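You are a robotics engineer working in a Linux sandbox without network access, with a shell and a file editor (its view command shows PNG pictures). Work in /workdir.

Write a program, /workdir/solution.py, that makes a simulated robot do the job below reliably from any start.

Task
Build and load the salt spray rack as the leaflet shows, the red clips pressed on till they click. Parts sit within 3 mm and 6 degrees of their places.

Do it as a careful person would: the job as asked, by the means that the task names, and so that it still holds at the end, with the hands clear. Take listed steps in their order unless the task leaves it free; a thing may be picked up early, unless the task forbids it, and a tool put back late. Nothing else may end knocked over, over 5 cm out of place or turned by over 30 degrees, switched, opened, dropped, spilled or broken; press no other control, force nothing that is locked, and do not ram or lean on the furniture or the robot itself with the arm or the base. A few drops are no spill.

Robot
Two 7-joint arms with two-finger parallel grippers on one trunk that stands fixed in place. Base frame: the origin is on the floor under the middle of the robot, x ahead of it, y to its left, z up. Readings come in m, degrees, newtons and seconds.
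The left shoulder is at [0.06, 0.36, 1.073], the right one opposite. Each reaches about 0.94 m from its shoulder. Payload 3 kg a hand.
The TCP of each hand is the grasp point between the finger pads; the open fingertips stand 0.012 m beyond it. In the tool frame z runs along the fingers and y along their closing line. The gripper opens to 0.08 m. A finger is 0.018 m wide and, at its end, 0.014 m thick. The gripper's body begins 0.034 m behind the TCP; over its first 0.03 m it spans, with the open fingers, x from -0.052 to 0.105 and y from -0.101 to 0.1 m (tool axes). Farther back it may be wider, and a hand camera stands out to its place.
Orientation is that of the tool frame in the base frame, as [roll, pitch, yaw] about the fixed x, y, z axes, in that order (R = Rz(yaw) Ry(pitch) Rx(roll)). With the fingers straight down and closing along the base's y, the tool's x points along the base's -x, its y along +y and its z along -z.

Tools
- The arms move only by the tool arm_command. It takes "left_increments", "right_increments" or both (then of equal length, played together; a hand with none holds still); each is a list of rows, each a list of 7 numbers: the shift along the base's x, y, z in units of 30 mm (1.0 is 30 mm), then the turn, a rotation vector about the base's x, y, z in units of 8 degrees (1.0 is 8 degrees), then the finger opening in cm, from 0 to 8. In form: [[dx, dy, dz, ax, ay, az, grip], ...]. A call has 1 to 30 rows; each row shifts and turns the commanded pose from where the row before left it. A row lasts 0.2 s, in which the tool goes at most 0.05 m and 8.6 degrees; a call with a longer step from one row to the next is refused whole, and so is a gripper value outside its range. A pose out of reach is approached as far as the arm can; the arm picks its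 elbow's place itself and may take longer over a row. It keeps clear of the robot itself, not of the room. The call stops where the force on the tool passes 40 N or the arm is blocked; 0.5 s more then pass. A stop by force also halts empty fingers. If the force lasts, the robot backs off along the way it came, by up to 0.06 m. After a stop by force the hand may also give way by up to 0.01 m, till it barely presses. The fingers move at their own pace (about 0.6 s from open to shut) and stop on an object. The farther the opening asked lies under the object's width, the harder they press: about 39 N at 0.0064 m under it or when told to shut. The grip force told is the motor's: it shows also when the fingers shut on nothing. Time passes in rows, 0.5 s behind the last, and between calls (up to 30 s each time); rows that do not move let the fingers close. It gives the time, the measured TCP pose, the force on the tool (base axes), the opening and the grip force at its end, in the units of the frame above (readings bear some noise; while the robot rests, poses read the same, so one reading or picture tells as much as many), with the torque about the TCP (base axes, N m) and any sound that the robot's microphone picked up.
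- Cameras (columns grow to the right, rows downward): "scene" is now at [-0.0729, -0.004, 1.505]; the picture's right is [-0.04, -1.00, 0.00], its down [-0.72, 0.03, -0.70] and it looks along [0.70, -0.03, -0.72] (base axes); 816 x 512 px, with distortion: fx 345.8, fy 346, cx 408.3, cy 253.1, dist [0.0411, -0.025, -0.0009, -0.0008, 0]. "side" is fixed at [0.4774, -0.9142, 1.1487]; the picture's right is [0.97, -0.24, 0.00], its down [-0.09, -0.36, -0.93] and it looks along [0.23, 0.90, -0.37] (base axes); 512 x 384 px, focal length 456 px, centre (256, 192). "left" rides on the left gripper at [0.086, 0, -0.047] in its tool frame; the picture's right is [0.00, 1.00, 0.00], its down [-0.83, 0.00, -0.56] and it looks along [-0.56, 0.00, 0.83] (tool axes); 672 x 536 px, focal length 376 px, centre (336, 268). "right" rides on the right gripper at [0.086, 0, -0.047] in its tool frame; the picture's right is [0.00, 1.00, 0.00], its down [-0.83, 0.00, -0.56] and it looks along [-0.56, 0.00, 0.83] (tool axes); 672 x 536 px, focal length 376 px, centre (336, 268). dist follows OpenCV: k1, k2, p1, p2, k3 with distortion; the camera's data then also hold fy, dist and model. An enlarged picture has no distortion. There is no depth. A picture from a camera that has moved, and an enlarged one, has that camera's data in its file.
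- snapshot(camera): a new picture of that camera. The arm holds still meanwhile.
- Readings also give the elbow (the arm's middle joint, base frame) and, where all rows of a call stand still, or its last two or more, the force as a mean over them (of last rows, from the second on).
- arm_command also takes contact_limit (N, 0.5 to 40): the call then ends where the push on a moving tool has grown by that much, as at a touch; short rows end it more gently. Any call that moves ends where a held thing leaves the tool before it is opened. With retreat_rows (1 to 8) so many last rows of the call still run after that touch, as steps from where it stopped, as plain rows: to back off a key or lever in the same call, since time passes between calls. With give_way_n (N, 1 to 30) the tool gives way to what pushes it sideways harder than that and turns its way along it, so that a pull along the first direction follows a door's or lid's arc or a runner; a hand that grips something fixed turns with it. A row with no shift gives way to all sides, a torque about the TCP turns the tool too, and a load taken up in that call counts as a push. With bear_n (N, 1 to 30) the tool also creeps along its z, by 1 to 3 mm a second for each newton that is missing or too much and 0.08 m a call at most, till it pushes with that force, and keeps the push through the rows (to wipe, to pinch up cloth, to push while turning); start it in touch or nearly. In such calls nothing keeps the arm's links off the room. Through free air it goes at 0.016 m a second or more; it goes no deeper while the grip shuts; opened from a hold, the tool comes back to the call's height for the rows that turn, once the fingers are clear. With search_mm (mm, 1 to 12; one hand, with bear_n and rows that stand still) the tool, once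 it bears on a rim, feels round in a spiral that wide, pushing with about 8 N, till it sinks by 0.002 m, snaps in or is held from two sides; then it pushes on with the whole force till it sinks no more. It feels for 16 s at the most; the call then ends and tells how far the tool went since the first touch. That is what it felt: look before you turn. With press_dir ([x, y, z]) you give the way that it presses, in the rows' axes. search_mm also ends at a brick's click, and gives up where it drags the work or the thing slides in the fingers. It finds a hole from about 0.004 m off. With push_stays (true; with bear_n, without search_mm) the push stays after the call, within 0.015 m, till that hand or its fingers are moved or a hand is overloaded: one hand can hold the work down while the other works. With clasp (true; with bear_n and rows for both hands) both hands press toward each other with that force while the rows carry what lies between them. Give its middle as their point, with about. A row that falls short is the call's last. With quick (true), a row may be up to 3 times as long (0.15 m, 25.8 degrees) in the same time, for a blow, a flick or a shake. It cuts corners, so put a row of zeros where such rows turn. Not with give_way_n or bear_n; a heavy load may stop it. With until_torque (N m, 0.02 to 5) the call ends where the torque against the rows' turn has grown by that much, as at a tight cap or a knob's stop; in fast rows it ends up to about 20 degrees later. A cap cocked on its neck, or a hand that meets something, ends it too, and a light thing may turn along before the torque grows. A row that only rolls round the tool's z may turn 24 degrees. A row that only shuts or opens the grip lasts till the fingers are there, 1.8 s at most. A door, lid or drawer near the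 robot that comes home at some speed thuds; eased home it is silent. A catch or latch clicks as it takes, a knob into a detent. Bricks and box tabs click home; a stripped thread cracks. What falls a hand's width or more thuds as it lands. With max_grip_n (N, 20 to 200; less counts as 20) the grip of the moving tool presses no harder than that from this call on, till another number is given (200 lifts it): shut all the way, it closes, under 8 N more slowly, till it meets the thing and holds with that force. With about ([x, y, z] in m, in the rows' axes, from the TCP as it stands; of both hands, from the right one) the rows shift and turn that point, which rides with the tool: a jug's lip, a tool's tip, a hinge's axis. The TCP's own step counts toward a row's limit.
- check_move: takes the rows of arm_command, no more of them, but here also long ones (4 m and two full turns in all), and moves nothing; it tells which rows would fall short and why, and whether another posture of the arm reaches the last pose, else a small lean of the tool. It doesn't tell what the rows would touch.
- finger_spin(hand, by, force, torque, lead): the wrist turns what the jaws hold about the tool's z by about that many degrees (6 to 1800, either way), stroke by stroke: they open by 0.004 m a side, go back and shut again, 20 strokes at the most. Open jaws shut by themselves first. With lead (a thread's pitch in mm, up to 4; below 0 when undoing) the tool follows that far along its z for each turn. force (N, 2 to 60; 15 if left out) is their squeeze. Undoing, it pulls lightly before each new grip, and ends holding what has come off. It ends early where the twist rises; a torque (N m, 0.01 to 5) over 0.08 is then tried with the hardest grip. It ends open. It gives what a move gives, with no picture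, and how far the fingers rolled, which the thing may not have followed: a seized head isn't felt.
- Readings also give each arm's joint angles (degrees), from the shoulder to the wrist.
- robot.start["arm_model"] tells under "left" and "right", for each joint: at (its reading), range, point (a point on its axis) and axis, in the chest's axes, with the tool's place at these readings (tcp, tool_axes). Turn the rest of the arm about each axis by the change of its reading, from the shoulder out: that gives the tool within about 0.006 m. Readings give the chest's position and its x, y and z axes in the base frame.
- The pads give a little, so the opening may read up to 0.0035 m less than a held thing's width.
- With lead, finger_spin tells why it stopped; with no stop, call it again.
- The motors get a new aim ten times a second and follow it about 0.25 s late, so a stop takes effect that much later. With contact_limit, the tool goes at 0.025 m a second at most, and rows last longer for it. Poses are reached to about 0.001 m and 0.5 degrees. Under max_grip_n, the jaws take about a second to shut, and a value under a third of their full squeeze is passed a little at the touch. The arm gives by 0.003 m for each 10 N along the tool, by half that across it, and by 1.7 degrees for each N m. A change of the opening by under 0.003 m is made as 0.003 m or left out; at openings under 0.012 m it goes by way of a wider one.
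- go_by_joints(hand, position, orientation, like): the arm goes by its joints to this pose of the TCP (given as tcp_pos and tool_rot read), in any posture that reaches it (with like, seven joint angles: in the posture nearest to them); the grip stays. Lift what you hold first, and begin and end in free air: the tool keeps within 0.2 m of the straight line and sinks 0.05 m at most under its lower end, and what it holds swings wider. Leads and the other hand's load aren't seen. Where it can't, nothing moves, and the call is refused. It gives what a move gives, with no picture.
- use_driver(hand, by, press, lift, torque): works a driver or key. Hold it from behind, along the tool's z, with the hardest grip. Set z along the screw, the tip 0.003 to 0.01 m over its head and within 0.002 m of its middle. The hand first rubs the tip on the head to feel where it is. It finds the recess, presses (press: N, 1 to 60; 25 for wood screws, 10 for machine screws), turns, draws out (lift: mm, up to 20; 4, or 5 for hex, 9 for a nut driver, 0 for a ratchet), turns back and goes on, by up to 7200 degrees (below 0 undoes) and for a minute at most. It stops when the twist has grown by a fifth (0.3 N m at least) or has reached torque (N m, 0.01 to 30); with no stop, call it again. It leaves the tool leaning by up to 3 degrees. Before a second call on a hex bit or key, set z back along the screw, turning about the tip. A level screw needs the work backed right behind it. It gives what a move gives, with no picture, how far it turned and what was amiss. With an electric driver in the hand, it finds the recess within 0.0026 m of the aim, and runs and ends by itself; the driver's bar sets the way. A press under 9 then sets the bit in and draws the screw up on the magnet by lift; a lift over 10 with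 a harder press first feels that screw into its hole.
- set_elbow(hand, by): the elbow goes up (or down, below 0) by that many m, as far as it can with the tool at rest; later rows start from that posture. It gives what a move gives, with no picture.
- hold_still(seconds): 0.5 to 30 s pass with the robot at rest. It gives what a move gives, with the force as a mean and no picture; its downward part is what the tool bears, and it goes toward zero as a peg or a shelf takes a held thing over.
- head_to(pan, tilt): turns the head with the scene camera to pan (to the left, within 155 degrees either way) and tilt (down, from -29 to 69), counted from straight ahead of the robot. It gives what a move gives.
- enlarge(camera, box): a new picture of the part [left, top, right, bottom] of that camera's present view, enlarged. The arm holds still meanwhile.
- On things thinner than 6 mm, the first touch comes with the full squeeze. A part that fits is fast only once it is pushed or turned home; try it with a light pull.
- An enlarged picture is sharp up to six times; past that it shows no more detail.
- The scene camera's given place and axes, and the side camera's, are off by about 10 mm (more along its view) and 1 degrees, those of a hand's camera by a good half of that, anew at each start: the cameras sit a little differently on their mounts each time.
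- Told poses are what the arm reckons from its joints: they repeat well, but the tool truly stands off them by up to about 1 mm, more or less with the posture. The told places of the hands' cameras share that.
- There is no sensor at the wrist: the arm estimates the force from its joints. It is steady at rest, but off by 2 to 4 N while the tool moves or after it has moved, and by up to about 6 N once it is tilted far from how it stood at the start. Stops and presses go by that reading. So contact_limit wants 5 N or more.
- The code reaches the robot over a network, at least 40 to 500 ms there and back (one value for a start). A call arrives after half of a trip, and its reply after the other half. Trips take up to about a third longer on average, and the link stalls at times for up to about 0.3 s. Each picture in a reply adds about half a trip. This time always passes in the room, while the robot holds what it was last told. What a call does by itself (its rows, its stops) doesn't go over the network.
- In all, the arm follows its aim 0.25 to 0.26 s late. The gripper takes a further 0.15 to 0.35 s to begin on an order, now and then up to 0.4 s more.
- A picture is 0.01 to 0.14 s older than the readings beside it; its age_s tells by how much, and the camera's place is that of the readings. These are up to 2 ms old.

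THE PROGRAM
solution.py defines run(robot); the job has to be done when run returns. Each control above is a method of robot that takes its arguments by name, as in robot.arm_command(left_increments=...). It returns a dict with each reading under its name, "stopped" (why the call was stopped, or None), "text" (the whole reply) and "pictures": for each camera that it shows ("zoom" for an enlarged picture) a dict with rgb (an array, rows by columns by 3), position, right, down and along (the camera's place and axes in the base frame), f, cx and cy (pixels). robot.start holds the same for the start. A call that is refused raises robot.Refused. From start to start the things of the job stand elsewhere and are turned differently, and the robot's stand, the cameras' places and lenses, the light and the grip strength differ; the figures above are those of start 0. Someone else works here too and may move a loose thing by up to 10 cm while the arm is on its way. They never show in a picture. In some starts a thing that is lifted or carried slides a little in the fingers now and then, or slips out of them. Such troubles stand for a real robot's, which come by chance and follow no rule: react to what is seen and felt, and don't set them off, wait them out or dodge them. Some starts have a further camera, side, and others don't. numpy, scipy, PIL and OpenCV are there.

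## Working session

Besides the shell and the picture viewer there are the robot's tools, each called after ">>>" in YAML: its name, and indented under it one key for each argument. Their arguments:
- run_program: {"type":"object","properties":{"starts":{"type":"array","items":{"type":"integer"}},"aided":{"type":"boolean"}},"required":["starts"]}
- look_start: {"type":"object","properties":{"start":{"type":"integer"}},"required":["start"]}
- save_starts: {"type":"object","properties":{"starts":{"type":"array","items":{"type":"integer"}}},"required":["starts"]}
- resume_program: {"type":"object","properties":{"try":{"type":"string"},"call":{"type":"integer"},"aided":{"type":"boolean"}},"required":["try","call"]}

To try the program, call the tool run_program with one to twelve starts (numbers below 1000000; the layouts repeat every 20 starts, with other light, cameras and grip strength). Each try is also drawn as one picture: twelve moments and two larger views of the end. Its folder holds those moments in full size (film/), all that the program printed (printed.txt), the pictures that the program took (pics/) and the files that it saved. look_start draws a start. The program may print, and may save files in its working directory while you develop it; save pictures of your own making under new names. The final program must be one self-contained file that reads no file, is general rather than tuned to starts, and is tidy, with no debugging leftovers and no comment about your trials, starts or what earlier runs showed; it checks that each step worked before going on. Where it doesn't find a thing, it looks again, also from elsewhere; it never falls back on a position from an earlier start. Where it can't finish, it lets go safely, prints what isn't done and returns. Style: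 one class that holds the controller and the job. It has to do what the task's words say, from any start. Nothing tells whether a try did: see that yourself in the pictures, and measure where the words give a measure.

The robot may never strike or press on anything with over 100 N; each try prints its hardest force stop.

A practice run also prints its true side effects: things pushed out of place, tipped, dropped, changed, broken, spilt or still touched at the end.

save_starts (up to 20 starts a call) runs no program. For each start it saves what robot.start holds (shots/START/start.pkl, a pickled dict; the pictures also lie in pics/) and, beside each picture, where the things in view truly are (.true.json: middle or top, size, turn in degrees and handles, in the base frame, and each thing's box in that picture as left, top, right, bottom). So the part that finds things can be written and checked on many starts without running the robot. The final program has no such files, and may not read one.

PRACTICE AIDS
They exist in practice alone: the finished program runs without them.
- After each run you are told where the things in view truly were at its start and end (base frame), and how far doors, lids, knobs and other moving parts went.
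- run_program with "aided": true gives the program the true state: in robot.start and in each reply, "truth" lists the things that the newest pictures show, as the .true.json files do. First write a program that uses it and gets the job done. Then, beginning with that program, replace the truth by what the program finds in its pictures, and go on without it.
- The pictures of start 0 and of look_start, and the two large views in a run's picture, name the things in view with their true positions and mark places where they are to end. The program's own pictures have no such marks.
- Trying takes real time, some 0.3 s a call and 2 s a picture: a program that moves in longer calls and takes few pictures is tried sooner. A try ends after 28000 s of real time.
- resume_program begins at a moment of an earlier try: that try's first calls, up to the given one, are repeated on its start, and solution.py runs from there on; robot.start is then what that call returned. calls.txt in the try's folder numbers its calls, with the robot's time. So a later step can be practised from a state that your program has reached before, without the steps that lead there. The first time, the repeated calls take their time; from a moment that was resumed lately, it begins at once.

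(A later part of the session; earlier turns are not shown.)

```bash
cd /workdir && cat src/g_kinds.py src/f_search.py
```

```text
# ---------------------------------------------------------------------------------------------
# Kinds of things: how they look, how they can lie, how they can be held, and where they belong
# ---------------------------------------------------------------------------------------------

PAD = pose(3 * MM * Z)
UPRIGHT = np.eye(4)[None]
GENTLE_GRIP, FULL_GRIP = 20, 200
HEAD_WIDTH = 18


def pinches(closing, toward, width, spots, leans, cost=0, opening=np.inf):
    """Grips that close along one axis of a part and come from another, leaning by some degrees.
    The pads' foremost corner gets to one of the spots. Each is a tool pose, a width, a cost and,
    where only one will do, an opening."""
    square = pose(axes=np.array([np.cross(closing, toward), closing, toward]).T)
    return [(pose((np.array(spot) - toward * 9 * (np.cos(lean * DEG) + abs(np.sin(lean * DEG)))) * MM)
             @ square @ turn(Y, lean) @ inverse(PAD), width * MM, cost, opening * MM)
            for spot in spots for lean in leans]


def askew(grips, height, angle, cost):
    """Some grips across a rim at a height, with the closing line out of the rim's plane."""
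    return [(at_mm(0, 0, height) @ turn(X, side * angle) @ at_mm(0, 0, -height) @ tool, width, cost, opening)
            for tool, width, _, opening in grips for side in (-1, 1)]


def half_turns(height):
    return np.r_[UPRIGHT, at_mm(0, 0, height / 2) @ turn(np.eye(3), 180) @ at_mm(0, 0, -height / 2)]


def fixture(name, form, colour, sure, blocks_view=True):
    """A thing that stays where it is. sure: the likeness from which on a find is not in doubt."""
    return Record(name=name, shape=form, colour=colour, count=1, rests=UPRIGHT, fixture=True, sure=sure,
                  blocks_view=blocks_view)


def blinds(form, tool):
    """Whether a shape is right before the lens of the hand that holds it."""
    return gaps(carry(tool, CAMERA[:3, 3]), [Record(shape=form, pose=np.eye(4))], 0.02) < 0.01


def part(name, form, colour, count, twins, grips, rests, depth, host=None, drop=1.5, squeeze=FULL_GRIP,
         gives=(0,), lookalikes=(), perches=()):
    """twins: the turns that leave it looking the same. rests: the ways it can lie, each with the
    cost of putting it down so. depth: how far it goes into its seat. host: the kind of part that
    the seat is in. drop: how far it may slide down there by itself. squeeze: the hardest grip it
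    takes. gives: by how many degrees the closing line may slope, as the part yields to the grip.
    lookalikes: poses that it is easily mistaken for. perches: poses in which it can hang over its seat."""
    tools, widths, costs, openings = map(np.array, zip(*(grip for grip in grips if not blinds(form, grip[0]))))
    return Record(name=name, shape=form, colour=colour, count=count, fixture=False, blocks_view=True,
                  twins=twins, grips=Record(tools=tools, widths=widths, costs=costs, openings=openings),
                  rests=np.array([r for r, _ in rests]), rest_costs=[c for _, c in rests],
                  depth=depth * MM, host=host, drop=drop * MM, squeeze=squeeze,
                  gives=np.array(gives), lookalikes=lookalikes, perches=perches)


def bolt(finish, colour):
    on_shank = [grip for x, y, _ in np.swapaxes(turn(Z, range(0, 60, 10))[:, :3, :3], 1, 2)
                for grip in pinches(y, x, 11.8, [4.5 * x + 29 * Z], range(-60, 61, 10), 2)]
    return part(finish + " bolt", BOLT, colour, 2, turn(Z, np.arange(0, 360, 60)),
                pinches(Y, -Z, HEAD_WIDTH, [(0, 0, 42)], range(-50, 51, 5)) + on_shank,
                [(np.eye(4), 6), (turn(X, 86), 1), (turn(X, 180), np.inf)], 45, BARS, drop=34)


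TENS = range(-60, 61, 10)
YIELDS = [0, -4, 4, -8, 8, -12, 12]
TWOFOLD, ROUND = turn(Z, [0, 180]), turn(Z, np.arange(0, 360, 15))

RACK_BASE = fixture("base", BASE, "grey", 1, blocks_view=False)
BOARDS = [fixture("specimen board", SPECIMEN_BOARD, "wood", 1.33, blocks_view=False),
          fixture("frame board", FRAME_BOARD, "wood", 1.13, blocks_view=False)]
CLUTTER = [fixture("leaflet", LEAFLET, "cream", 1.26), fixture("tub", TUB, "cream", 1.03),
           fixture("rag", RAG, "yellow", 0.9)]

CHEEKS = part("cheek", CHEEK, "blue", 2, TWOFOLD,
              pinches(Y, -Z, 8, [(0, 0, 46)], TENS) + pinches(Y, -Z, 8, [(-30, 0, 40), (30, 0, 40)], TENS, 1)
              + [grip for s in (-1, 1) for grip in
                 pinches(s * X, Y, 35, [(0, 3.3, 72)], s * np.array([-45, -30, 40, 50, 60]), 4, 38)
                 + pinches(s * X, Y, 35, [(0, 3.3, 73.6)], s * np.array([0, 30]), 4, 38)
                 + pinches(s * Z, Y, 75, [(0, 3.3, 37.5)], range(-45, 46, 15), 2, 80)],
              [(np.eye(4), 3), (turn(X, 90), 0)], 17, lookalikes=[at_mm(0, 0, 6), at_mm(0, 0, -6)])
BARS = part("bar", BAR, "white", 2, half_turns(12),
            [grip for y in (0, -25, 25, -45, 45, -68, 68, -94, 94)
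             for grip in pinches(X, -Z, 26, [(0, y, 1.5)], range(-50, 51, 10), (y / 45) ** 2 + 8 * (abs(y) > 80))],
            [(np.eye(4), 0), (turn(Y, 90), np.inf)], 12, CHEEKS, drop=5,
            gives=YIELDS + [-18, 18, -24, 24, -30, 30],
            lookalikes=[at_mm(0, y, 0) for y in (-20, -10, 10, 20)],
            perches=[at_mm(0, 0, 12), *(at_mm(0, 0, 6) @ turn(X, [-4, 4]))])
CLIPS = part("clip", CLIP, "red", 2, TWOFOLD,
             pinches(Y, -Z, 15.6, [(0, 0, 4)], range(-60, 61, 5))
             + pinches(Y, -Z, 15.6, [(-8, 0, 4), (8, 0, 4)], (-45, -40, 40, 45), 0.5)
             + pinches(Y, -Z, 15.6, [(-27, 0, 10.5), (27, 0, 10.5)], TENS, 5)
             + pinches(Y, Z, 15.6, [(x, 0, 18.3) for x in (-27, 0, 27)], TENS)
             + pinches(Y, Z, 15.6, [(0, 0, 12), (0, 0, 7)], (-20, 0, 20), 2)
             + [grip for closing in (Z, -Z) for y, cost in ((6.3, 0), (1, 2))
                for grip in pinches(closing, Y, 10.6, [(-27, y, 14.5), (27, y, 14.5)], TENS, cost)],
             [(np.eye(4), 1), (turn(X, 90), 0), (turn(X, 180), 0), (turn(Y, 90), 2)], 9.2, CHEEKS, gives=YIELDS,
             lookalikes=[half_turns(29)[1], *(at_mm(x, 0, 0) for x in (-21, -14, -7, 7, 14, 21))])
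ZINC, YELLOW, BLACK = bolt("zinc", "steel"), bolt("yellow", "yellow"), bolt("black", "black")
PANELS = part("panel", PANEL, "mirror", 1, half_turns(70), pinches(Y, -Z, 50, [(0, 0, 47)], TENS)
              + [grip for s in (-1, 1) for grip in pinches(s * Y, X, 50, [(0.3, 0, 45)], range(-20, 21, 5), 8)],
              [(np.eye(4), np.inf), (turn(Y, 90), 0)], 16.3, squeeze=GENTLE_GRIP)
COLLECTORS = part("collector", COLLECTOR, "cream", 1, ROUND, pinches(Y, -Z, 32, [(0, 0, 37)], range(-130, 131, 10)),
                  [(np.eye(4), 0), (turn(X, 90), 4)], 15, squeeze=GENTLE_GRIP, lookalikes=[half_turns(60)[1]])
FUNNELS = part("funnel", FUNNEL, "orange", 1, ROUND, pinches(Y, -Z, 56, [(0, 0, 47)], range(-130, 131, 10))
               + askew(pinches(Y, X, 56, [(9, 0, 57)], TENS), 57, 25, 6) + pinches(Y, X, 10, [(3.5, 0, 12)], TENS, 4),
               [(np.eye(4), 4), (turn(X, 67), 2), (turn(X, 180), np.inf)], 34.7, COLLECTORS, squeeze=GENTLE_GRIP,
               gives=(0, -5, 5))
FRAME_PARTS = [CHEEKS, BARS, CLIPS]
PARTS = FRAME_PARTS + [FUNNELS, PANELS, COLLECTORS, YELLOW, BLACK, ZINC]

# The leaflet's steps: for each, the kinds of part and their seats on the base.
BAR_SEATS = [at_mm(28 + x, 0, PLATE + 63) for x in (NOTCH, -NOTCH)]
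STEPS = [[(CHEEKS, seat) for seat in CHEEK_SEATS[::-1]],
         [(BARS, seat) for seat in BAR_SEATS],
         [(CLIPS, seat @ at_mm(0, 0, 75 - 9.2)) for seat in CHEEK_SEATS[::-1]],
         [(kind, seat @ at_mm(0, y * HOLE_PITCH, 12 - 45))
          for seat in BAR_SEATS for kind, y in ((ZINC, 1), (YELLOW, 0), (BLACK, -1))],
         [(PANELS, PANEL_SEAT)],
         [(COLLECTORS, COLLECTOR_SEAT)],
         [(FUNNELS, COLLECTOR_SEAT @ at_mm(0, 0, 60 - 34.7))]]

# Where the boards keep their parts.
HOMES = [(CHEEKS, FRAME_BOARD, at_mm(-65, y, 8)) for y in (20, 85)] + [(PANELS, SPECIMEN_BOARD, at_mm(35, -68, 8))]


# ---------------------------------------------------------------------------------------------
# Searching pictures for a thing whose pose is not known
# ---------------------------------------------------------------------------------------------

# Hue and its leeway in degrees, then the ranges of strength and of lightness against the grey base.
COLOURS = dict(red=(-8, 25, (0.3, 9), (-9, 9)), orange=(-48, 17, (0.6, 9), (-9, 9)),
               yellow=(-80, 13, (0.45, 9), (-9, 9)), wood=(-56, 22, (0.2, 0.6), (-9, 9)),
               blue=(128, 40, (0.15, 9), (-9, 9)), green=(-148, 35, (0.18, 9), (-9, 9)),
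               grey=(0, 999, (-1, 0.17), (-0.6, 9)), white=(0, 999, (-1, 0.19), (0.2, 9)),
               black=(0, 999, (-1, 0.33), (-9, -0.5)), cream=(-45, 35, (0.02, 0.22), (-0.5, 9)),
               mirror=(-56, 130, (-1, 0.6), (-1.1, 9)), steel=(0, 999, (-1, 0.24), (-0.55, 9)))
VIVID = ("red", "orange", "blue")
LEVEL = np.array([1, 1, 0, 0, 0, 1])


def tint(view, colour):
    """How well each pixel of a view shows a colour, from 0 to 1."""
    grey = view.lens.grey.astype(np.float32)
    r, g, b = np.log((view.rgb.astype(np.float32) + 12) / (grey + 12)).transpose(2, 0, 1)
    hue, leeway, strength, lightness = COLOURS[colour]
    off = np.abs((np.arctan2(b - g, r - g) / DEG - hue + 180) % 360 - 180)
    s, light = np.hypot(r - g, b - g), np.maximum(np.maximum(r, g), b)
    margins = (leeway - off) / 8, (s - strength[0]) / 0.08, (strength[1] - s) / 0.08, \
        (light - lightness[0]) / 0.2, (lightness[1] - light) / 0.2
    return np.clip(np.min(margins, 0) + 0.5, 0, 1).astype(np.float32)


def cover(view, things, grow):
    """The pixels in which a view shows some things, grown by a few."""
    mask = np.zeros(view.rgb.shape[:2], np.uint8)
    for thing in things:
        for piece in thing.shape.pieces:
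            pixels = project(view, carry(thing.pose, piece.faces.reshape(-1, 3)))[0]
            cv2.fillConvexPoly(mask, cv2.convexHull(np.rint(pixels).astype(np.int32)), 1)
    return cv2.dilate(mask, np.ones((2 * grow + 1,) * 2, np.uint8))


def without(view, things):
    """A view with the edges of some known things wiped out."""
    mask = np.zeros(view.rgb.shape[:2], np.uint8)
    for thing in things:
        seen = seen_edges(view, thing.shape, thing.pose, [t for t in things if t is not thing])
        half = seen.normal[:, ::-1] * (1, -1) * (thing.shape.step / 2 * seen.scale)[:, None]
        dashes = np.stack([seen.pixels - half, seen.pixels + half], 1)
        cv2.polylines(mask, np.rint(dashes).astype(np.int32), False, 1, 4)
    return Record(**{**vars(view), "slant": view.slant * (1 - mask)[..., None]})


def only(view, colour):
    """A view with just the edges that touch a colour."""
    near = cv2.dilate(tint(view, colour), np.ones((7, 7), np.uint8))
    return Record(**{**vars(view), "slant": view.slant * np.minimum(2 * near, 1)[..., None]})


def clues(view, colour, known, blur):
    """What a view shows beside some known things: a colour, the run of its edges, their nearness.
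    Bright steel is as grey as the bench, so it counts only near edges."""
    lines = view.slant / (norm(view.slant)[..., None] + (2.5 * view.faint) ** 2)
    near = cv2.dilate(norm(lines), np.ones((8 * blur + 3,) * 2, np.uint8))
    shade = tint(view, colour) * (near if colour == "steel" else 1)
    layers = np.dstack([shade, 1.6 * blur * cv2.GaussianBlur(lines, (0, 0), 1.5 * blur), near])
    free = 1 - (cover(view, view.fingers, 10) | cover(view, known, 1)).astype(np.float32)
    return Record(view=view, layers=layers * free[..., None], free=free)


def likeness(evidence, form, poses):
    """How well each of many poses of a shape agrees with the views in its colour and in its edges."""
    edges = form.edges
    some = np.random.default_rng(0).permutation(len(edges.at))[:260]
    at, along, n1, n2, sharp = (a[some] for a in (edges.at, edges.along, edges.n1, edges.n2, edges.sharp))
    points, ahead, skin = carry(poses, at), carry(poses, at + 0.1 * MM * along), carry(poses, form.skin[:40])
    sums = np.zeros((4, len(poses)))
    for clue in evidence:
        pixels = project(clue.view, skin)[0]
        sums[:2] += pick(clue.layers, pixels)[..., 0].sum(1), pick(clue.free, pixels).sum(1)
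        eye = carry(inverse(poses), clue.view.camera[:3, 3])
        c1, c2 = eye @ n1.T - (at * n1).sum(1), eye @ n2.T - (at * n2).sum(1)
        shown = np.nonzero((c1 * c2 < 0) | sharp & (np.minimum(c1, c2) > 0))
        pixels = project(clue.view, points[shown])[0]
        dx, dy = unit(project(clue.view, ahead[shown])[0] - pixels).T
        weight, seen = np.where(c1[shown] * c2[shown] < 0, 1, 0.4), pick(clue.layers, pixels)
        agree = np.minimum(seen[:, 1] * (dy * dy - dx * dx) - seen[:, 2] * 2 * dx * dy, 1.2)
        sums[2:] += [np.bincount(shown[0], weight * a, len(poses)) for a in (agree, pick(clue.free, pixels))]
    return sums[0] / (sums[1] + 20), sums[2] / (sums[3] + 20)


def heat_map(evidence, grid):
    """How well the views agree on the colour, with edges near, at the points of a grid."""
    votes, voters = 0, 0
    for clue in evidence:
        pixels = project(clue.view, grid)[0]
        votes += pick(clue.layers[..., 0] * clue.layers[..., 3], pixels)
        voters += pick(clue.free, pixels)
    return ndimage.gaussian_filter((votes / (voters + 0.7)) ** 4, 0.7)


def best_guess(evidence, kind, spot, bench):
    """The likeliest pose of a kind of thing that takes in a spot, bred from random ones."""
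    form, count = kind.shape, 1200
    free = LEVEL if kind.fixture else np.ones(6)
    size, middle = norm(form.high - form.low), (form.high + form.low) / 2
    flips = pose(middle) @ (turn(Z, [90, 180, 270]) if kind.fixture else turn(np.eye(3), 180)) @ pose(-middle)
    lean = RANDOM.normal(0, 20, count) * (RANDOM.random(count) < 0.3) * free[3]
    poses = turn(Z, RANDOM.uniform(0, 360, count)) @ turn(X, lean) @ turn(Z, RANDOM.uniform(0, 360, count)) \
        @ kind.rests[RANDOM.integers(len(kind.rests), size=count)]
    inside = form.skin[RANDOM.integers(len(form.skin), size=count)]
    poses = pose(spot + RANDOM.normal(0, 3 * MM, (count, 3))) @ poses @ pose(-inside)
    height = lowest(form, poses) - bench
    poses[:, 2, 3] += np.clip(height, 0, 0.1 * free[2]) * (RANDOM.random(count) < 0.7) - height
    for spread in (0.12, 0.08, 0.06, 0.04, 0.03, 0.02, 0.01):
        best = poses[np.argsort(-np.add(*likeness(evidence, form, poses)))[:20]]
        steps = RANDOM.normal(0, spread, (200, 6)) * free * np.r_[0.3 * (form.high - form.low) + 0.3 * size, 2, 2, 2]
        steps *= RANDOM.random((200, 6)) < 0.45
        moves = pose(middle + steps[:, :3], Rotation.from_rotvec(steps[:, 3:]).as_matrix()) @ pose(-middle)
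        poses = np.concatenate([best, np.repeat(best, 10, 0) @ moves, *(best[:6, None] @ flips)])
        poses[:, 2, 3] += np.maximum(0, bench - lowest(form, poses))
    return poses[np.add(*likeness(evidence, form, poses)).argmax()]


def standing_guesses(evidence, form, grid):
    """The likeliest of the places of a grid for a round thing that stands upright."""
    heat = sum(heat_map(evidence, grid + share * form.high[2] * Z) for share in (0.5, 0.95))
    spots = grid.reshape(-1, 3)[np.argsort(-heat.ravel())[:1500]]
    scores = np.add(*likeness(evidence, form, pose(spots)))
    for _ in range(4):
        best = spots[scores.argmax()]
        scores[norm(spots - best) < 0.015] = -1
        yield pose(best)


def levelled(kind, where):
    """A part's pose, tipped into the nearest of the ways it can lie, on the same ground."""
    ups = (kind.rests[:, None] @ kind.twins)[..., 2, :3].reshape(-1, 3) @ where[:3, :3].T
    up, middle = ups[ups[:, 2].argmax()], carry(where, (kind.shape.low + kind.shape.high) / 2)
    tipped = pose(middle) @ turn(unit(np.cross(up, Z)), np.arccos(min(up[2], 1)) / DEG) @ pose(-middle) @ where
    return pose(Z * (lowest(kind.shape, where) - lowest(kind.shape, tipped))) @ tipped


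def polish(views, kind, guess, others):
    """Fits a part from a guess, and from the poses that it is easily mistaken for. Returns the
    best pose and its support."""
    first = fit(views, kind.shape, guess, 3 * MM, others)
    starts = [levelled(kind, first[0]), *(first[0] @ other for other in kind.lookalikes)]
    fits = [first] + [fit(views, kind.shape, s, 3 * MM, others) for s in starts if norm(between(s, first[0])) > 0.004]
    return max(fits, key=lambda f: merit(views, kind.shape, f[0], others))


def after_slide(view, kind, pads, before, best, others):
    """The pose of a part that may have slid between some pads, if that fits clearly better than
    the best one so far. A slide along the line of sight hardly shows, so it takes more to be
    believed, above all where no vivid colour tells the part's edges from the fingers'."""
    clear, doubt = (only(view, kind.colour), 10) if kind.colour in VIVID else (view, 35)
    slips = [pose(a * d * MM) for a in (X, Z) for d in (-6, 6, -13, 13)] + list(turn(Y, [0, -10, 10, -25, 25]))
    starts = [pads @ slip @ inverse(pads) @ before for slip in slips] + [before @ other for other in kind.lookalikes]
    slid = np.array([fit([clear], kind.shape, start, 5 * MM, others, errors((2, 0.3, 2), (1, 6, 1)), pads)[0]
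                     for start in starts])
    shares = np.array([[support([v], kind.shape, where, others) for v in (view, clear)] for where in (best, *slid)])
    shifts = carry(slid @ inverse(before), pads[:3, 3]) - pads[:3, 3]
    unseen = np.abs(shifts @ unit(pads[:3, 3] - view.camera[:3, 3]))
    credits = shares[1:].mean(1) - doubt * np.maximum(unseen - 2 * MM, 0)
    return slid[credits.argmax()] if credits.max() > max(shares[0].mean() + 0.1, 0.62) else best


def settled(kind, where, heights):
    """A part's pose, put exactly flat on the ground under it if it nearly lies so."""
    flat = levelled(kind, where)
    points = carry(flat, kind.shape.edges.at)
    flat[2, 3] -= headroom(heights, points[points[:, 2] < points[:, 2].min() + 0.5 * MM])
    return flat if distance(kind.shape, flat, where) < 2.5 * MM else where
```

```bash
cd /workdir && cat src/h_plan.py
```

```text
# ---------------------------------------------------------------------------------------------
# Planning: which hand and which grip take a part from where it lies to its seat
# ---------------------------------------------------------------------------------------------

WIDE_OPEN, HOVER = 0.08, 0.012
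REGRIP_COST, OUT_OF_GRASP = 6, 105
BENCH_FRONT, BENCH_SIDE = 0.22, 0.6


def make_room(things, base, snags=()):
    """Maps of the heights of some things on the bench, as they are and with growing margins.
    snags: the tool poses at which moves have failed."""
    heights = height_map(things, base[2, 3])
    return Record(base=base, snags=snags, bare=heights,
                  tight=widened(heights, 2), loose=widened(heights, 7), wide=widened(heights, 22))


def brink(base, points):
    """The risk that a part which falls at some points leaves the bench: 1 at its edge."""
    x, y, _ = np.moveaxis(carry(inverse(base), points), -1, 0)
    return np.exp(-np.minimum(BENCH_FRONT + x, BENCH_SIDE - np.abs(y)) / 0.05)


def ways(kind, grips, gives, up):
    """The tool poses and costs, by twin, give and grip, of all ways to put a hand on a part."""
    square = kind.twins[:, None, None] @ grips.tools
    pads, slopes = pose((square @ PAD)[..., :3, 3]), gives[:, None]
    tools = pads @ turn(unit(np.cross(square[..., :3, 1], up)), slopes) @ inverse(pads) @ square
    return tools, np.broadcast_to(grips.costs + (slopes / 5) ** 2, tools.shape[:3])


def squared(where, grip, share):
    """A part's pose in the tool's frame once the closing pads have centred it for a grip, and
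    turned it a share of the way to it."""
    closing, pads = where[:3, :3] @ grip[:3, 1], PAD[:3, 3]
    square = PAD @ turn(unit(np.cross(closing, Y)), share * np.arccos(min(closing[1], 1)) / DEG) @ inverse(PAD) @ where
    return pose(Y * (pads - (square @ grip @ PAD)[:3, 3])) @ square


def lift_needed(room, tools, openings):
    """How much higher the hand has to be to keep clear of things, and to keep well clear."""
    fingers, palm = carry(tools, finger_points(openings)), carry(tools, PALM_POINTS)
    return (np.maximum(0.7 * MM - headroom(room.tight, fingers), 4 * MM - headroom(room.loose, palm)),
            np.maximum(-headroom(room.loose, fingers), 10 * MM - headroom(room.wide, palm)))


def least_openings(form, axes, tools, widths):
    """How wide the fingers must open to come straight down over a part (infinite if they cannot)."""
    alone, openings = pose((0.8, 0, 0), axes), np.full(len(tools), np.inf)
    room = make_room([Record(shape=form, pose=alone)], pose(-Z))
    for extra in np.array([8, 12, 17, 24, 32, 44]) * MM:
        left = np.flatnonzero(np.isinf(openings) & (widths + extra <= WIDE_OPEN))
        left = left[lift_needed(room, alone @ tools[left], widths[left] + extra - 1.5 * MM)[0] <= 0]
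        openings[left] = widths[left] + extra
    return openings


def within_reach(arm, tools):
    return norm(carry(tools, -0.207 * Z) - arm.points[0]) < 0.81


def posture_cost(arm, room, tools):
    """The strain of an arm at some tool poses, how near its wrist comes to things, and how like
    they are to those that have failed."""
    joints, strain = solve_arm(arm, tools)
    for snag in room.snags:
        closing, fingers = (norm(np.cross(tools[:, :3, k], snag[:3, k])) for k in (1, 2))
        apart = norm(tools[:, :2, 3] - snag[:2, 3])
        strain += 9 * np.exp(-(apart / 0.02) ** 2 - (closing / 0.4) ** 2 - (fingers / 0.5) ** 2)
    spare = headroom(room.wide, wrist_points(arm, joints))
    return strain + np.where(spare > 5 * MM, 2 * np.exp(-spare.clip(0) / 0.02), np.inf)


def rate(arm, room, kind, grips, gives, places, lift):
    """All ways in which a hand has the room and the reach to hold a part at one of some places,
    if need be staying higher by up to lift. The places differ by a shift and a turn about z."""
    tools, costs = ways(kind, grips, gives, places[0][2, :3])
    lean = np.arccos(np.clip(-(places[0] @ tools)[..., 2, 2], -1, 1)) / DEG
    twin, give, grip = np.nonzero(lean < 68)
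    tools, costs = tools[twin, give, grip], (costs + (lean / 35) ** 2)[twin, give, grip]
    place, way = np.nonzero(within_reach(arm, places[:, None] @ tools))
    openings = grips.openings[grip]
    unset = np.unique(way[np.isinf(openings[way])])
    openings[unset] = least_openings(kind.shape, places[0][:3, :3], tools[unset], grips.widths[grip[unset]])
    place, way = (a[np.isfinite(openings[way])] for a in (place, way))
    needed, wanted = lift_needed(room, places[place] @ tools[way], openings[way])
    place, way, needed, wanted = (a[needed <= lift] for a in (place, way, needed.clip(0), wanted))
    at, cost = pose(np.outer(needed, Z)) @ places[place] @ tools[way], costs[way]
    if len(way):
        cost = cost + posture_cost(arm, room, at) + np.sqrt(needed / MM) + 1.5 * (wanted > needed + 2 * MM)
    return Record(cost=cost, tool=at, place=place, twin=twin[way], give=gives[give[way]], grip=grip[way],
                  opening=openings[way], lift=needed)


def cheapest(options, extra=0):
    """The best one of some rated ways, or None."""
    costs = options.cost + extra
    if not np.isfinite(costs).any():
        return None
    best = costs.argmin()
    return Record(**{**{key: values[best] for key, values in vars(options).items()}, "cost": costs[best]})


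def least_by(groups, count, costs):
    least = np.full(count, np.inf)
    np.minimum.at(least, groups, costs)
    return least


def rate_taking(arm, room, thing):
    """The ways to take a part. Those in which a finger hardly gets down to it cost more."""
    kind, height = thing.kind, np.ptp(carry(thing.pose, thing.shape.corners)[:, 2])
    options = rate(arm, room, kind, kind.grips, kind.gives, thing.pose[None], min(5 * MM, 0.7 * MM + 0.35 * height))
    short = options.lift + kind.grips.widths[options.grip] / 2 * np.abs(np.sin(options.give * DEG))
    options.cost += np.maximum(0, short / MM - 4) ** 2
    return options


def rate_seating(arm, room, kind, grips, seat):
    """The ways to seat a part. Those in which the camera loses sight of its foot cost more."""
    options = rate(arm, room, kind, grips, kind.gives[:3], seat[None], kind.drop)
    sight = np.linspace(seat[:3, 3], (options.tool @ CAMERA)[:, :3, 3], 20, axis=1)
    hidden = headroom(room.tight, sight + seat[:3, 2] * (kind.depth + HOVER)) < 0
    options.cost += np.abs(options.give) + 2 * hidden
    return options


def rate_parking(arm, room, kind, grips, lot):
    return rate(arm, room, kind, grips, kind.gives[:1], lot.places, lot.drop)


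def parking_lots(arms, room, thing, seat):
    """Good free places on the bench to put a part down on its way to a seat, in groups that lie
    alike. Without a seat they are well away from where the part lay."""
    kind, form, base, lots = thing.kind, thing.shape, room.base, []
    spots = np.array(list(product(range(-180, 150, 15), range(-540, 541, 20), [0]))) * MM
    at, yaws = carry(base, spots), np.arange(0, 360, 30)
    apart = norm(at - middle_of(thing))
    detour = 12 * np.exp(-(apart / 0.1) ** 2) + apart if seat is None else 2 * (apart + norm(at - seat[:3, 3]))
    far = [(np.maximum(0, norm((at - arm.points[0])[:, :2]) - 0.62) / 0.07) ** 2 for arm in arms.values()]
    for rest, rest_cost in zip(kind.rests, kind.rest_costs):
        lying = rest @ pose(-(form.low + form.high) / 2)
        lying[2, 3] -= lowest(form, lying)
        alike = (np.abs((lying @ kind.twins)[:, 2, :3] - lying[2, :3]).max(1) < 0.01).sum()
        places = base @ pose(spots) @ turn(Z, yaws[yaws < 360 / alike])[:, None] @ lying
        points = carry(places, sparse(form.edges.at, 10 * MM))
        floor = ground(room.bare, points).min(-1)
        places[..., 2, 3] += floor - base[2, 3]
        costs = REGRIP_COST + rest_cost + detour + 8 * brink(base, points).max(-1) \
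            + 1.5 * (ground(room.wide, points).max(-1) > floor + MM) + (floor > base[2, 3] + MM)
        costs[(ground(room.loose, points).max(-1) > floor + MM) | (floor > base[2, 3] + 10 * MM)] = np.inf
        chosen = sorted({(i, k) for i, row in enumerate(costs) for strain in (*far, sum(far))
                         for k in spread_out(at, row + strain, 4)})
        if chosen:
            chosen = tuple(np.transpose(chosen))
            lots.append(Record(places=places[chosen], costs=costs[chosen],
                               drop=5 * MM if lying[2, 3] < 12 * MM else MM))
    return lots


def spread_out(spots, costs, count):
    """Yields the indices of some cheap spots that are not next to each other."""
    for _ in range(count):
        if np.isfinite(costs.min()):
            yield costs.argmin()
            costs = np.where(norm(spots - spots[costs.argmin()]) < 0.06, np.inf, costs)


def onward_costs(arms, room, kind, seat, lots):
    """For each hand and grip, what it costs to get a part to its seat from there, by way of some
    lots if need be; without a seat, to one of the lots. Notes the same for the lots' places."""
    count, onward = len(kind.grips.costs), {}
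    for hand in HANDS:
        onward[hand] = np.full(count, np.inf)
        if seat is not None:
            options = rate_seating(arms[hand], room, kind, kind.grips, seat)
            onward[hand] = least_by(options.grip, count, options.cost)
    holds = [(lot, hand, rate_parking(arms[hand], room, kind, kind.grips, lot)) for lot in lots for hand in HANDS]
    for lot in lots:
        lot.onward = lot.costs + (0 if seat is None else np.inf)
    for _ in range(4):
        for lot, hand, hold in holds:
            leaving = least_by(hold.place, len(lot.places), hold.cost + onward[hand][hold.grip])
            lot.onward = np.minimum(lot.onward, lot.costs + leaving)
        for lot, hand, hold in holds:
            onward[hand] = np.minimum(onward[hand], least_by(hold.grip, count, hold.cost + lot.onward[hold.place]))
    return onward


def plan_taking(arms, room, thing, seat):
    """The hand and the grip with which to start a part toward its seat, or None."""
    taking = {hand: rate_taking(arms[hand], room, thing) for hand in HANDS}
    for relay in (False, True):
        onward = onward_costs(arms, room, thing.kind, seat, parking_lots(arms, room, thing, seat) if relay else [])
        moves = [Record(hand=hand, thing=thing, **vars(best)) for hand in HANDS
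                 if (best := cheapest(taking[hand], onward[hand][taking[hand].grip]))]
        move = min(moves, key=lambda m: m.cost, default=None)
        if move and move.cost < 2 * REGRIP_COST or not any(np.isfinite(t.cost).any() for t in taking.values()):
            break
    return move


def is_held_by_shank(held):
    return held.thing.shape is BOLT and held.width < HEAD_WIDTH * MM


def is_held_well(held):
    """Whether a held part's pose is known well enough to seat it. It takes more after each setback."""
    return held.share + 0.2 * is_held_by_shank(held) > 0.52 + 0.12 * held.setbacks


def plan_putting(arms, room, held, seat):
    """Where and how to put down a held part: in its seat, or at a place on its way there. Or None."""
    kind, arm = held.thing.kind, arms[held.hand]
    grip = Record(tools=inverse(held.pose)[None], widths=kind.grips.widths[[held.grip]],
                  openings=kind.grips.openings[[held.grip]], costs=np.zeros(1))
    moves = []
    if seat is not None and is_held_well(held) and (best := cheapest(rate_seating(arm, room, kind, grip, seat))):
        moves.append(Record(seated=True, goal=seat, **vars(best)))
    if not moves or moves[0].cost > 2 * REGRIP_COST:
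        lots = parking_lots(arms, room, held.thing, seat)
        onward_costs(arms, room, kind, seat, lots)
        for lot in lots:
            options = rate_parking(arm, room, kind, grip, lot)
            if best := cheapest(options, np.minimum(lot.onward, 99 + lot.costs)[options.place]):
                moves.append(Record(seated=False, goal=lot.places[best.place], **vars(best)))
    return min(moves, key=lambda m: m.cost, default=None)


def dragged(thing, spots, strokes):
    """The poses that a part goes through when some spots of it are drawn along by some strokes."""
    middle = middle_of(thing)
    spread = 1.5 * (norm((carry(thing.pose, thing.shape.skin) - middle)[:, :2]) ** 2).mean()
    step, moves = strokes / 6, [pose(np.broadcast_to(middle, spots.shape))]
    for _ in range(6):
        lever = (moves[-1][:, :3, :3] @ ((spots - middle) * (1, 1, 0))[..., None])[..., 0]
        spin = np.cross(lever, step) / (spread + norm(lever) ** 2)[:, None]
        axes = (turn(Z, spin[:, 2] / DEG) @ moves[-1])[:, :3, :3]
        moves.append(pose(moves[-1][:, :3, 3] + step - np.cross(spin, lever), axes))
    return np.array(moves) @ pose(-middle) @ thing.pose


def shoving_cost(room, swept, lengths):
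    """How badly a part would shove other things, or rub them along, on each of some drags."""
    levels = np.maximum(swept[..., 2], room.base[2, 3]) + 2 * MM
    deep = [(ground(-widened(-room.bare, depth), swept) > levels).any(-1) for depth in (2, 7, 13, 21)]
    rubs = (ground(room.bare, swept) > room.base[2, 3] + 2 * MM).any(-1)
    return lengths * (150 * deep[0].mean(0) + 100 * rubs.mean(0)) + np.dot((1, 3, 6, 30), np.any(deep, 1))


def level_steps(count, least, most):
    """Random horizontal vectors with lengths in a range."""
    return turn(Z, RANDOM.uniform(0, 360, count))[:, :3, 0] * RANDOM.uniform(least, most, (count, 1))


def presses(arm, room, thing):
    """Random spots on top of a part, and poses in which the shut fingers can press on them."""
    count, skin, own = 12000, carry(thing.pose, thing.shape.skin), height_map([thing], 0)
    tops = skin[(skin[:, 2] > ground(own, skin) - MM) & (skin[:, 2] < 3 * MM - ground(widened(-own, 3), skin))]
    spots = RANDOM.choice(tops if len(tops) else skin[[skin[:, 2].argmax()]], count)
    tools = tool_pose(np.zeros(3), level_steps(count, 0, 55 * DEG), RANDOM.uniform(-np.pi, np.pi, count))
    tips = carry(tools, box(18, 29, (12, 12)) * MM)
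    tools[:, :3, 3] = spots - tips[np.arange(count), tips[..., 2].argmin(1)]
    good = np.flatnonzero(within_reach(arm, tools))[:3000]
    good = good[headroom(own, carry(tools[good], np.r_[finger_points(0), PALM_POINTS])) > -1.5 * MM]
    good = good[lift_needed(room, tools[good], 0)[0] <= 0]
    good = good[np.isfinite(posture_cost(arm, room, tools[good]))] if len(good) else good
    return spots[good], tools[good]


def rate_dragging(arm, room, thing):
    """Random strokes of the shut fingers, pressed on top of a part."""
    spots, tools = presses(arm, room, thing)
    if not len(spots):
        return Record(cost=np.zeros(0))
    some, strokes = RANDOM.integers(len(spots), size=4000), level_steps(4000, 0.02, 0.16)
    spots, tools, shifts = spots[some], tools[some], np.linspace(0, strokes, 7)
    sinking = Z * np.clip(spots[:, 2:] - room.base[2, 3] - 13 * MM, 0, 14 * MM)
    blocked = np.any([lift_needed(room, pose(shift - sinking) @ tools, 0)[0] > 0 for shift in shifts[2:]], 0)
    poses = dragged(thing, spots, strokes)
    swept = carry(poses, sparse(thing.shape.edges.at, 8 * MM))
    nearest = norm((swept[-1] - arm.points[0])[..., :2]).min(-1)
    cost = sum(shoving_cost(room, points[1:], norm(strokes)) for points in (swept, swept[0] + shifts[:, :, None])) \
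        + 12 * brink(room.base, swept[-1]).max(-1) + 20 * norm(strokes) + 200 * np.maximum(0, nearest - 0.77) \
        + sum(posture_cost(arm, room, pose(shift) @ tools) for shift in shifts[[0, -1]]) / 3
    return Record(cost=np.where(blocked, np.inf, cost), tool=tools, stroke=strokes, result=poses[-1])


def come_to_rest(room, thing, move):
    """The part as it will lie after a drag, which tips it over if it stands on a narrow side."""
    skin, where = carry(thing.pose, thing.shape.skin), move.result
    headings = turn(Z, np.arange(0, 360, 2))[:, :3, 0]
    widths = np.ptp(skin @ headings.T, axis=0) + (headings @ unit(move.stroke) < 0.8)
    if np.ptp(skin[:, 2]) > 1.5 * widths.min():
        middle, tipping = middle_of(thing), turn(np.cross(Z, headings[widths.argmin()]), 90)
        where = pose(middle + move.stroke) @ tipping @ pose(-middle) @ thing.pose
    where = levelled(thing.kind, where)
    where[2, 3] -= headroom(room.bare, carry(where, thing.shape.edges.at)).clip(0)
    return Record(kind=thing.kind, shape=thing.shape, pose=where)


def taking_cost(arms, room, thing):
    return min((1.5 * rate_taking(arm, room, thing).cost).min(initial=OUT_OF_GRASP) for arm in arms.values())


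def plan_dragging(arms, room, thing):
    """A stroke that drags or tips a part to where it is easier to take, or None."""
    best = None
    for hand, arm in arms.items():
        options = rate_dragging(arm, room, thing)
        for _ in range(600):
            move = cheapest(options)
            if not move or best and move.cost > best.cost:
                break
            options.cost[distance(thing.shape, options.result, move.result) < 0.015] = np.inf
            move.cost += taking_cost(arms, room, come_to_rest(room, thing, move))
            if not best or move.cost < best.cost:
                best = Record(hand=hand, thing=thing, **vars(move))
    return best
```

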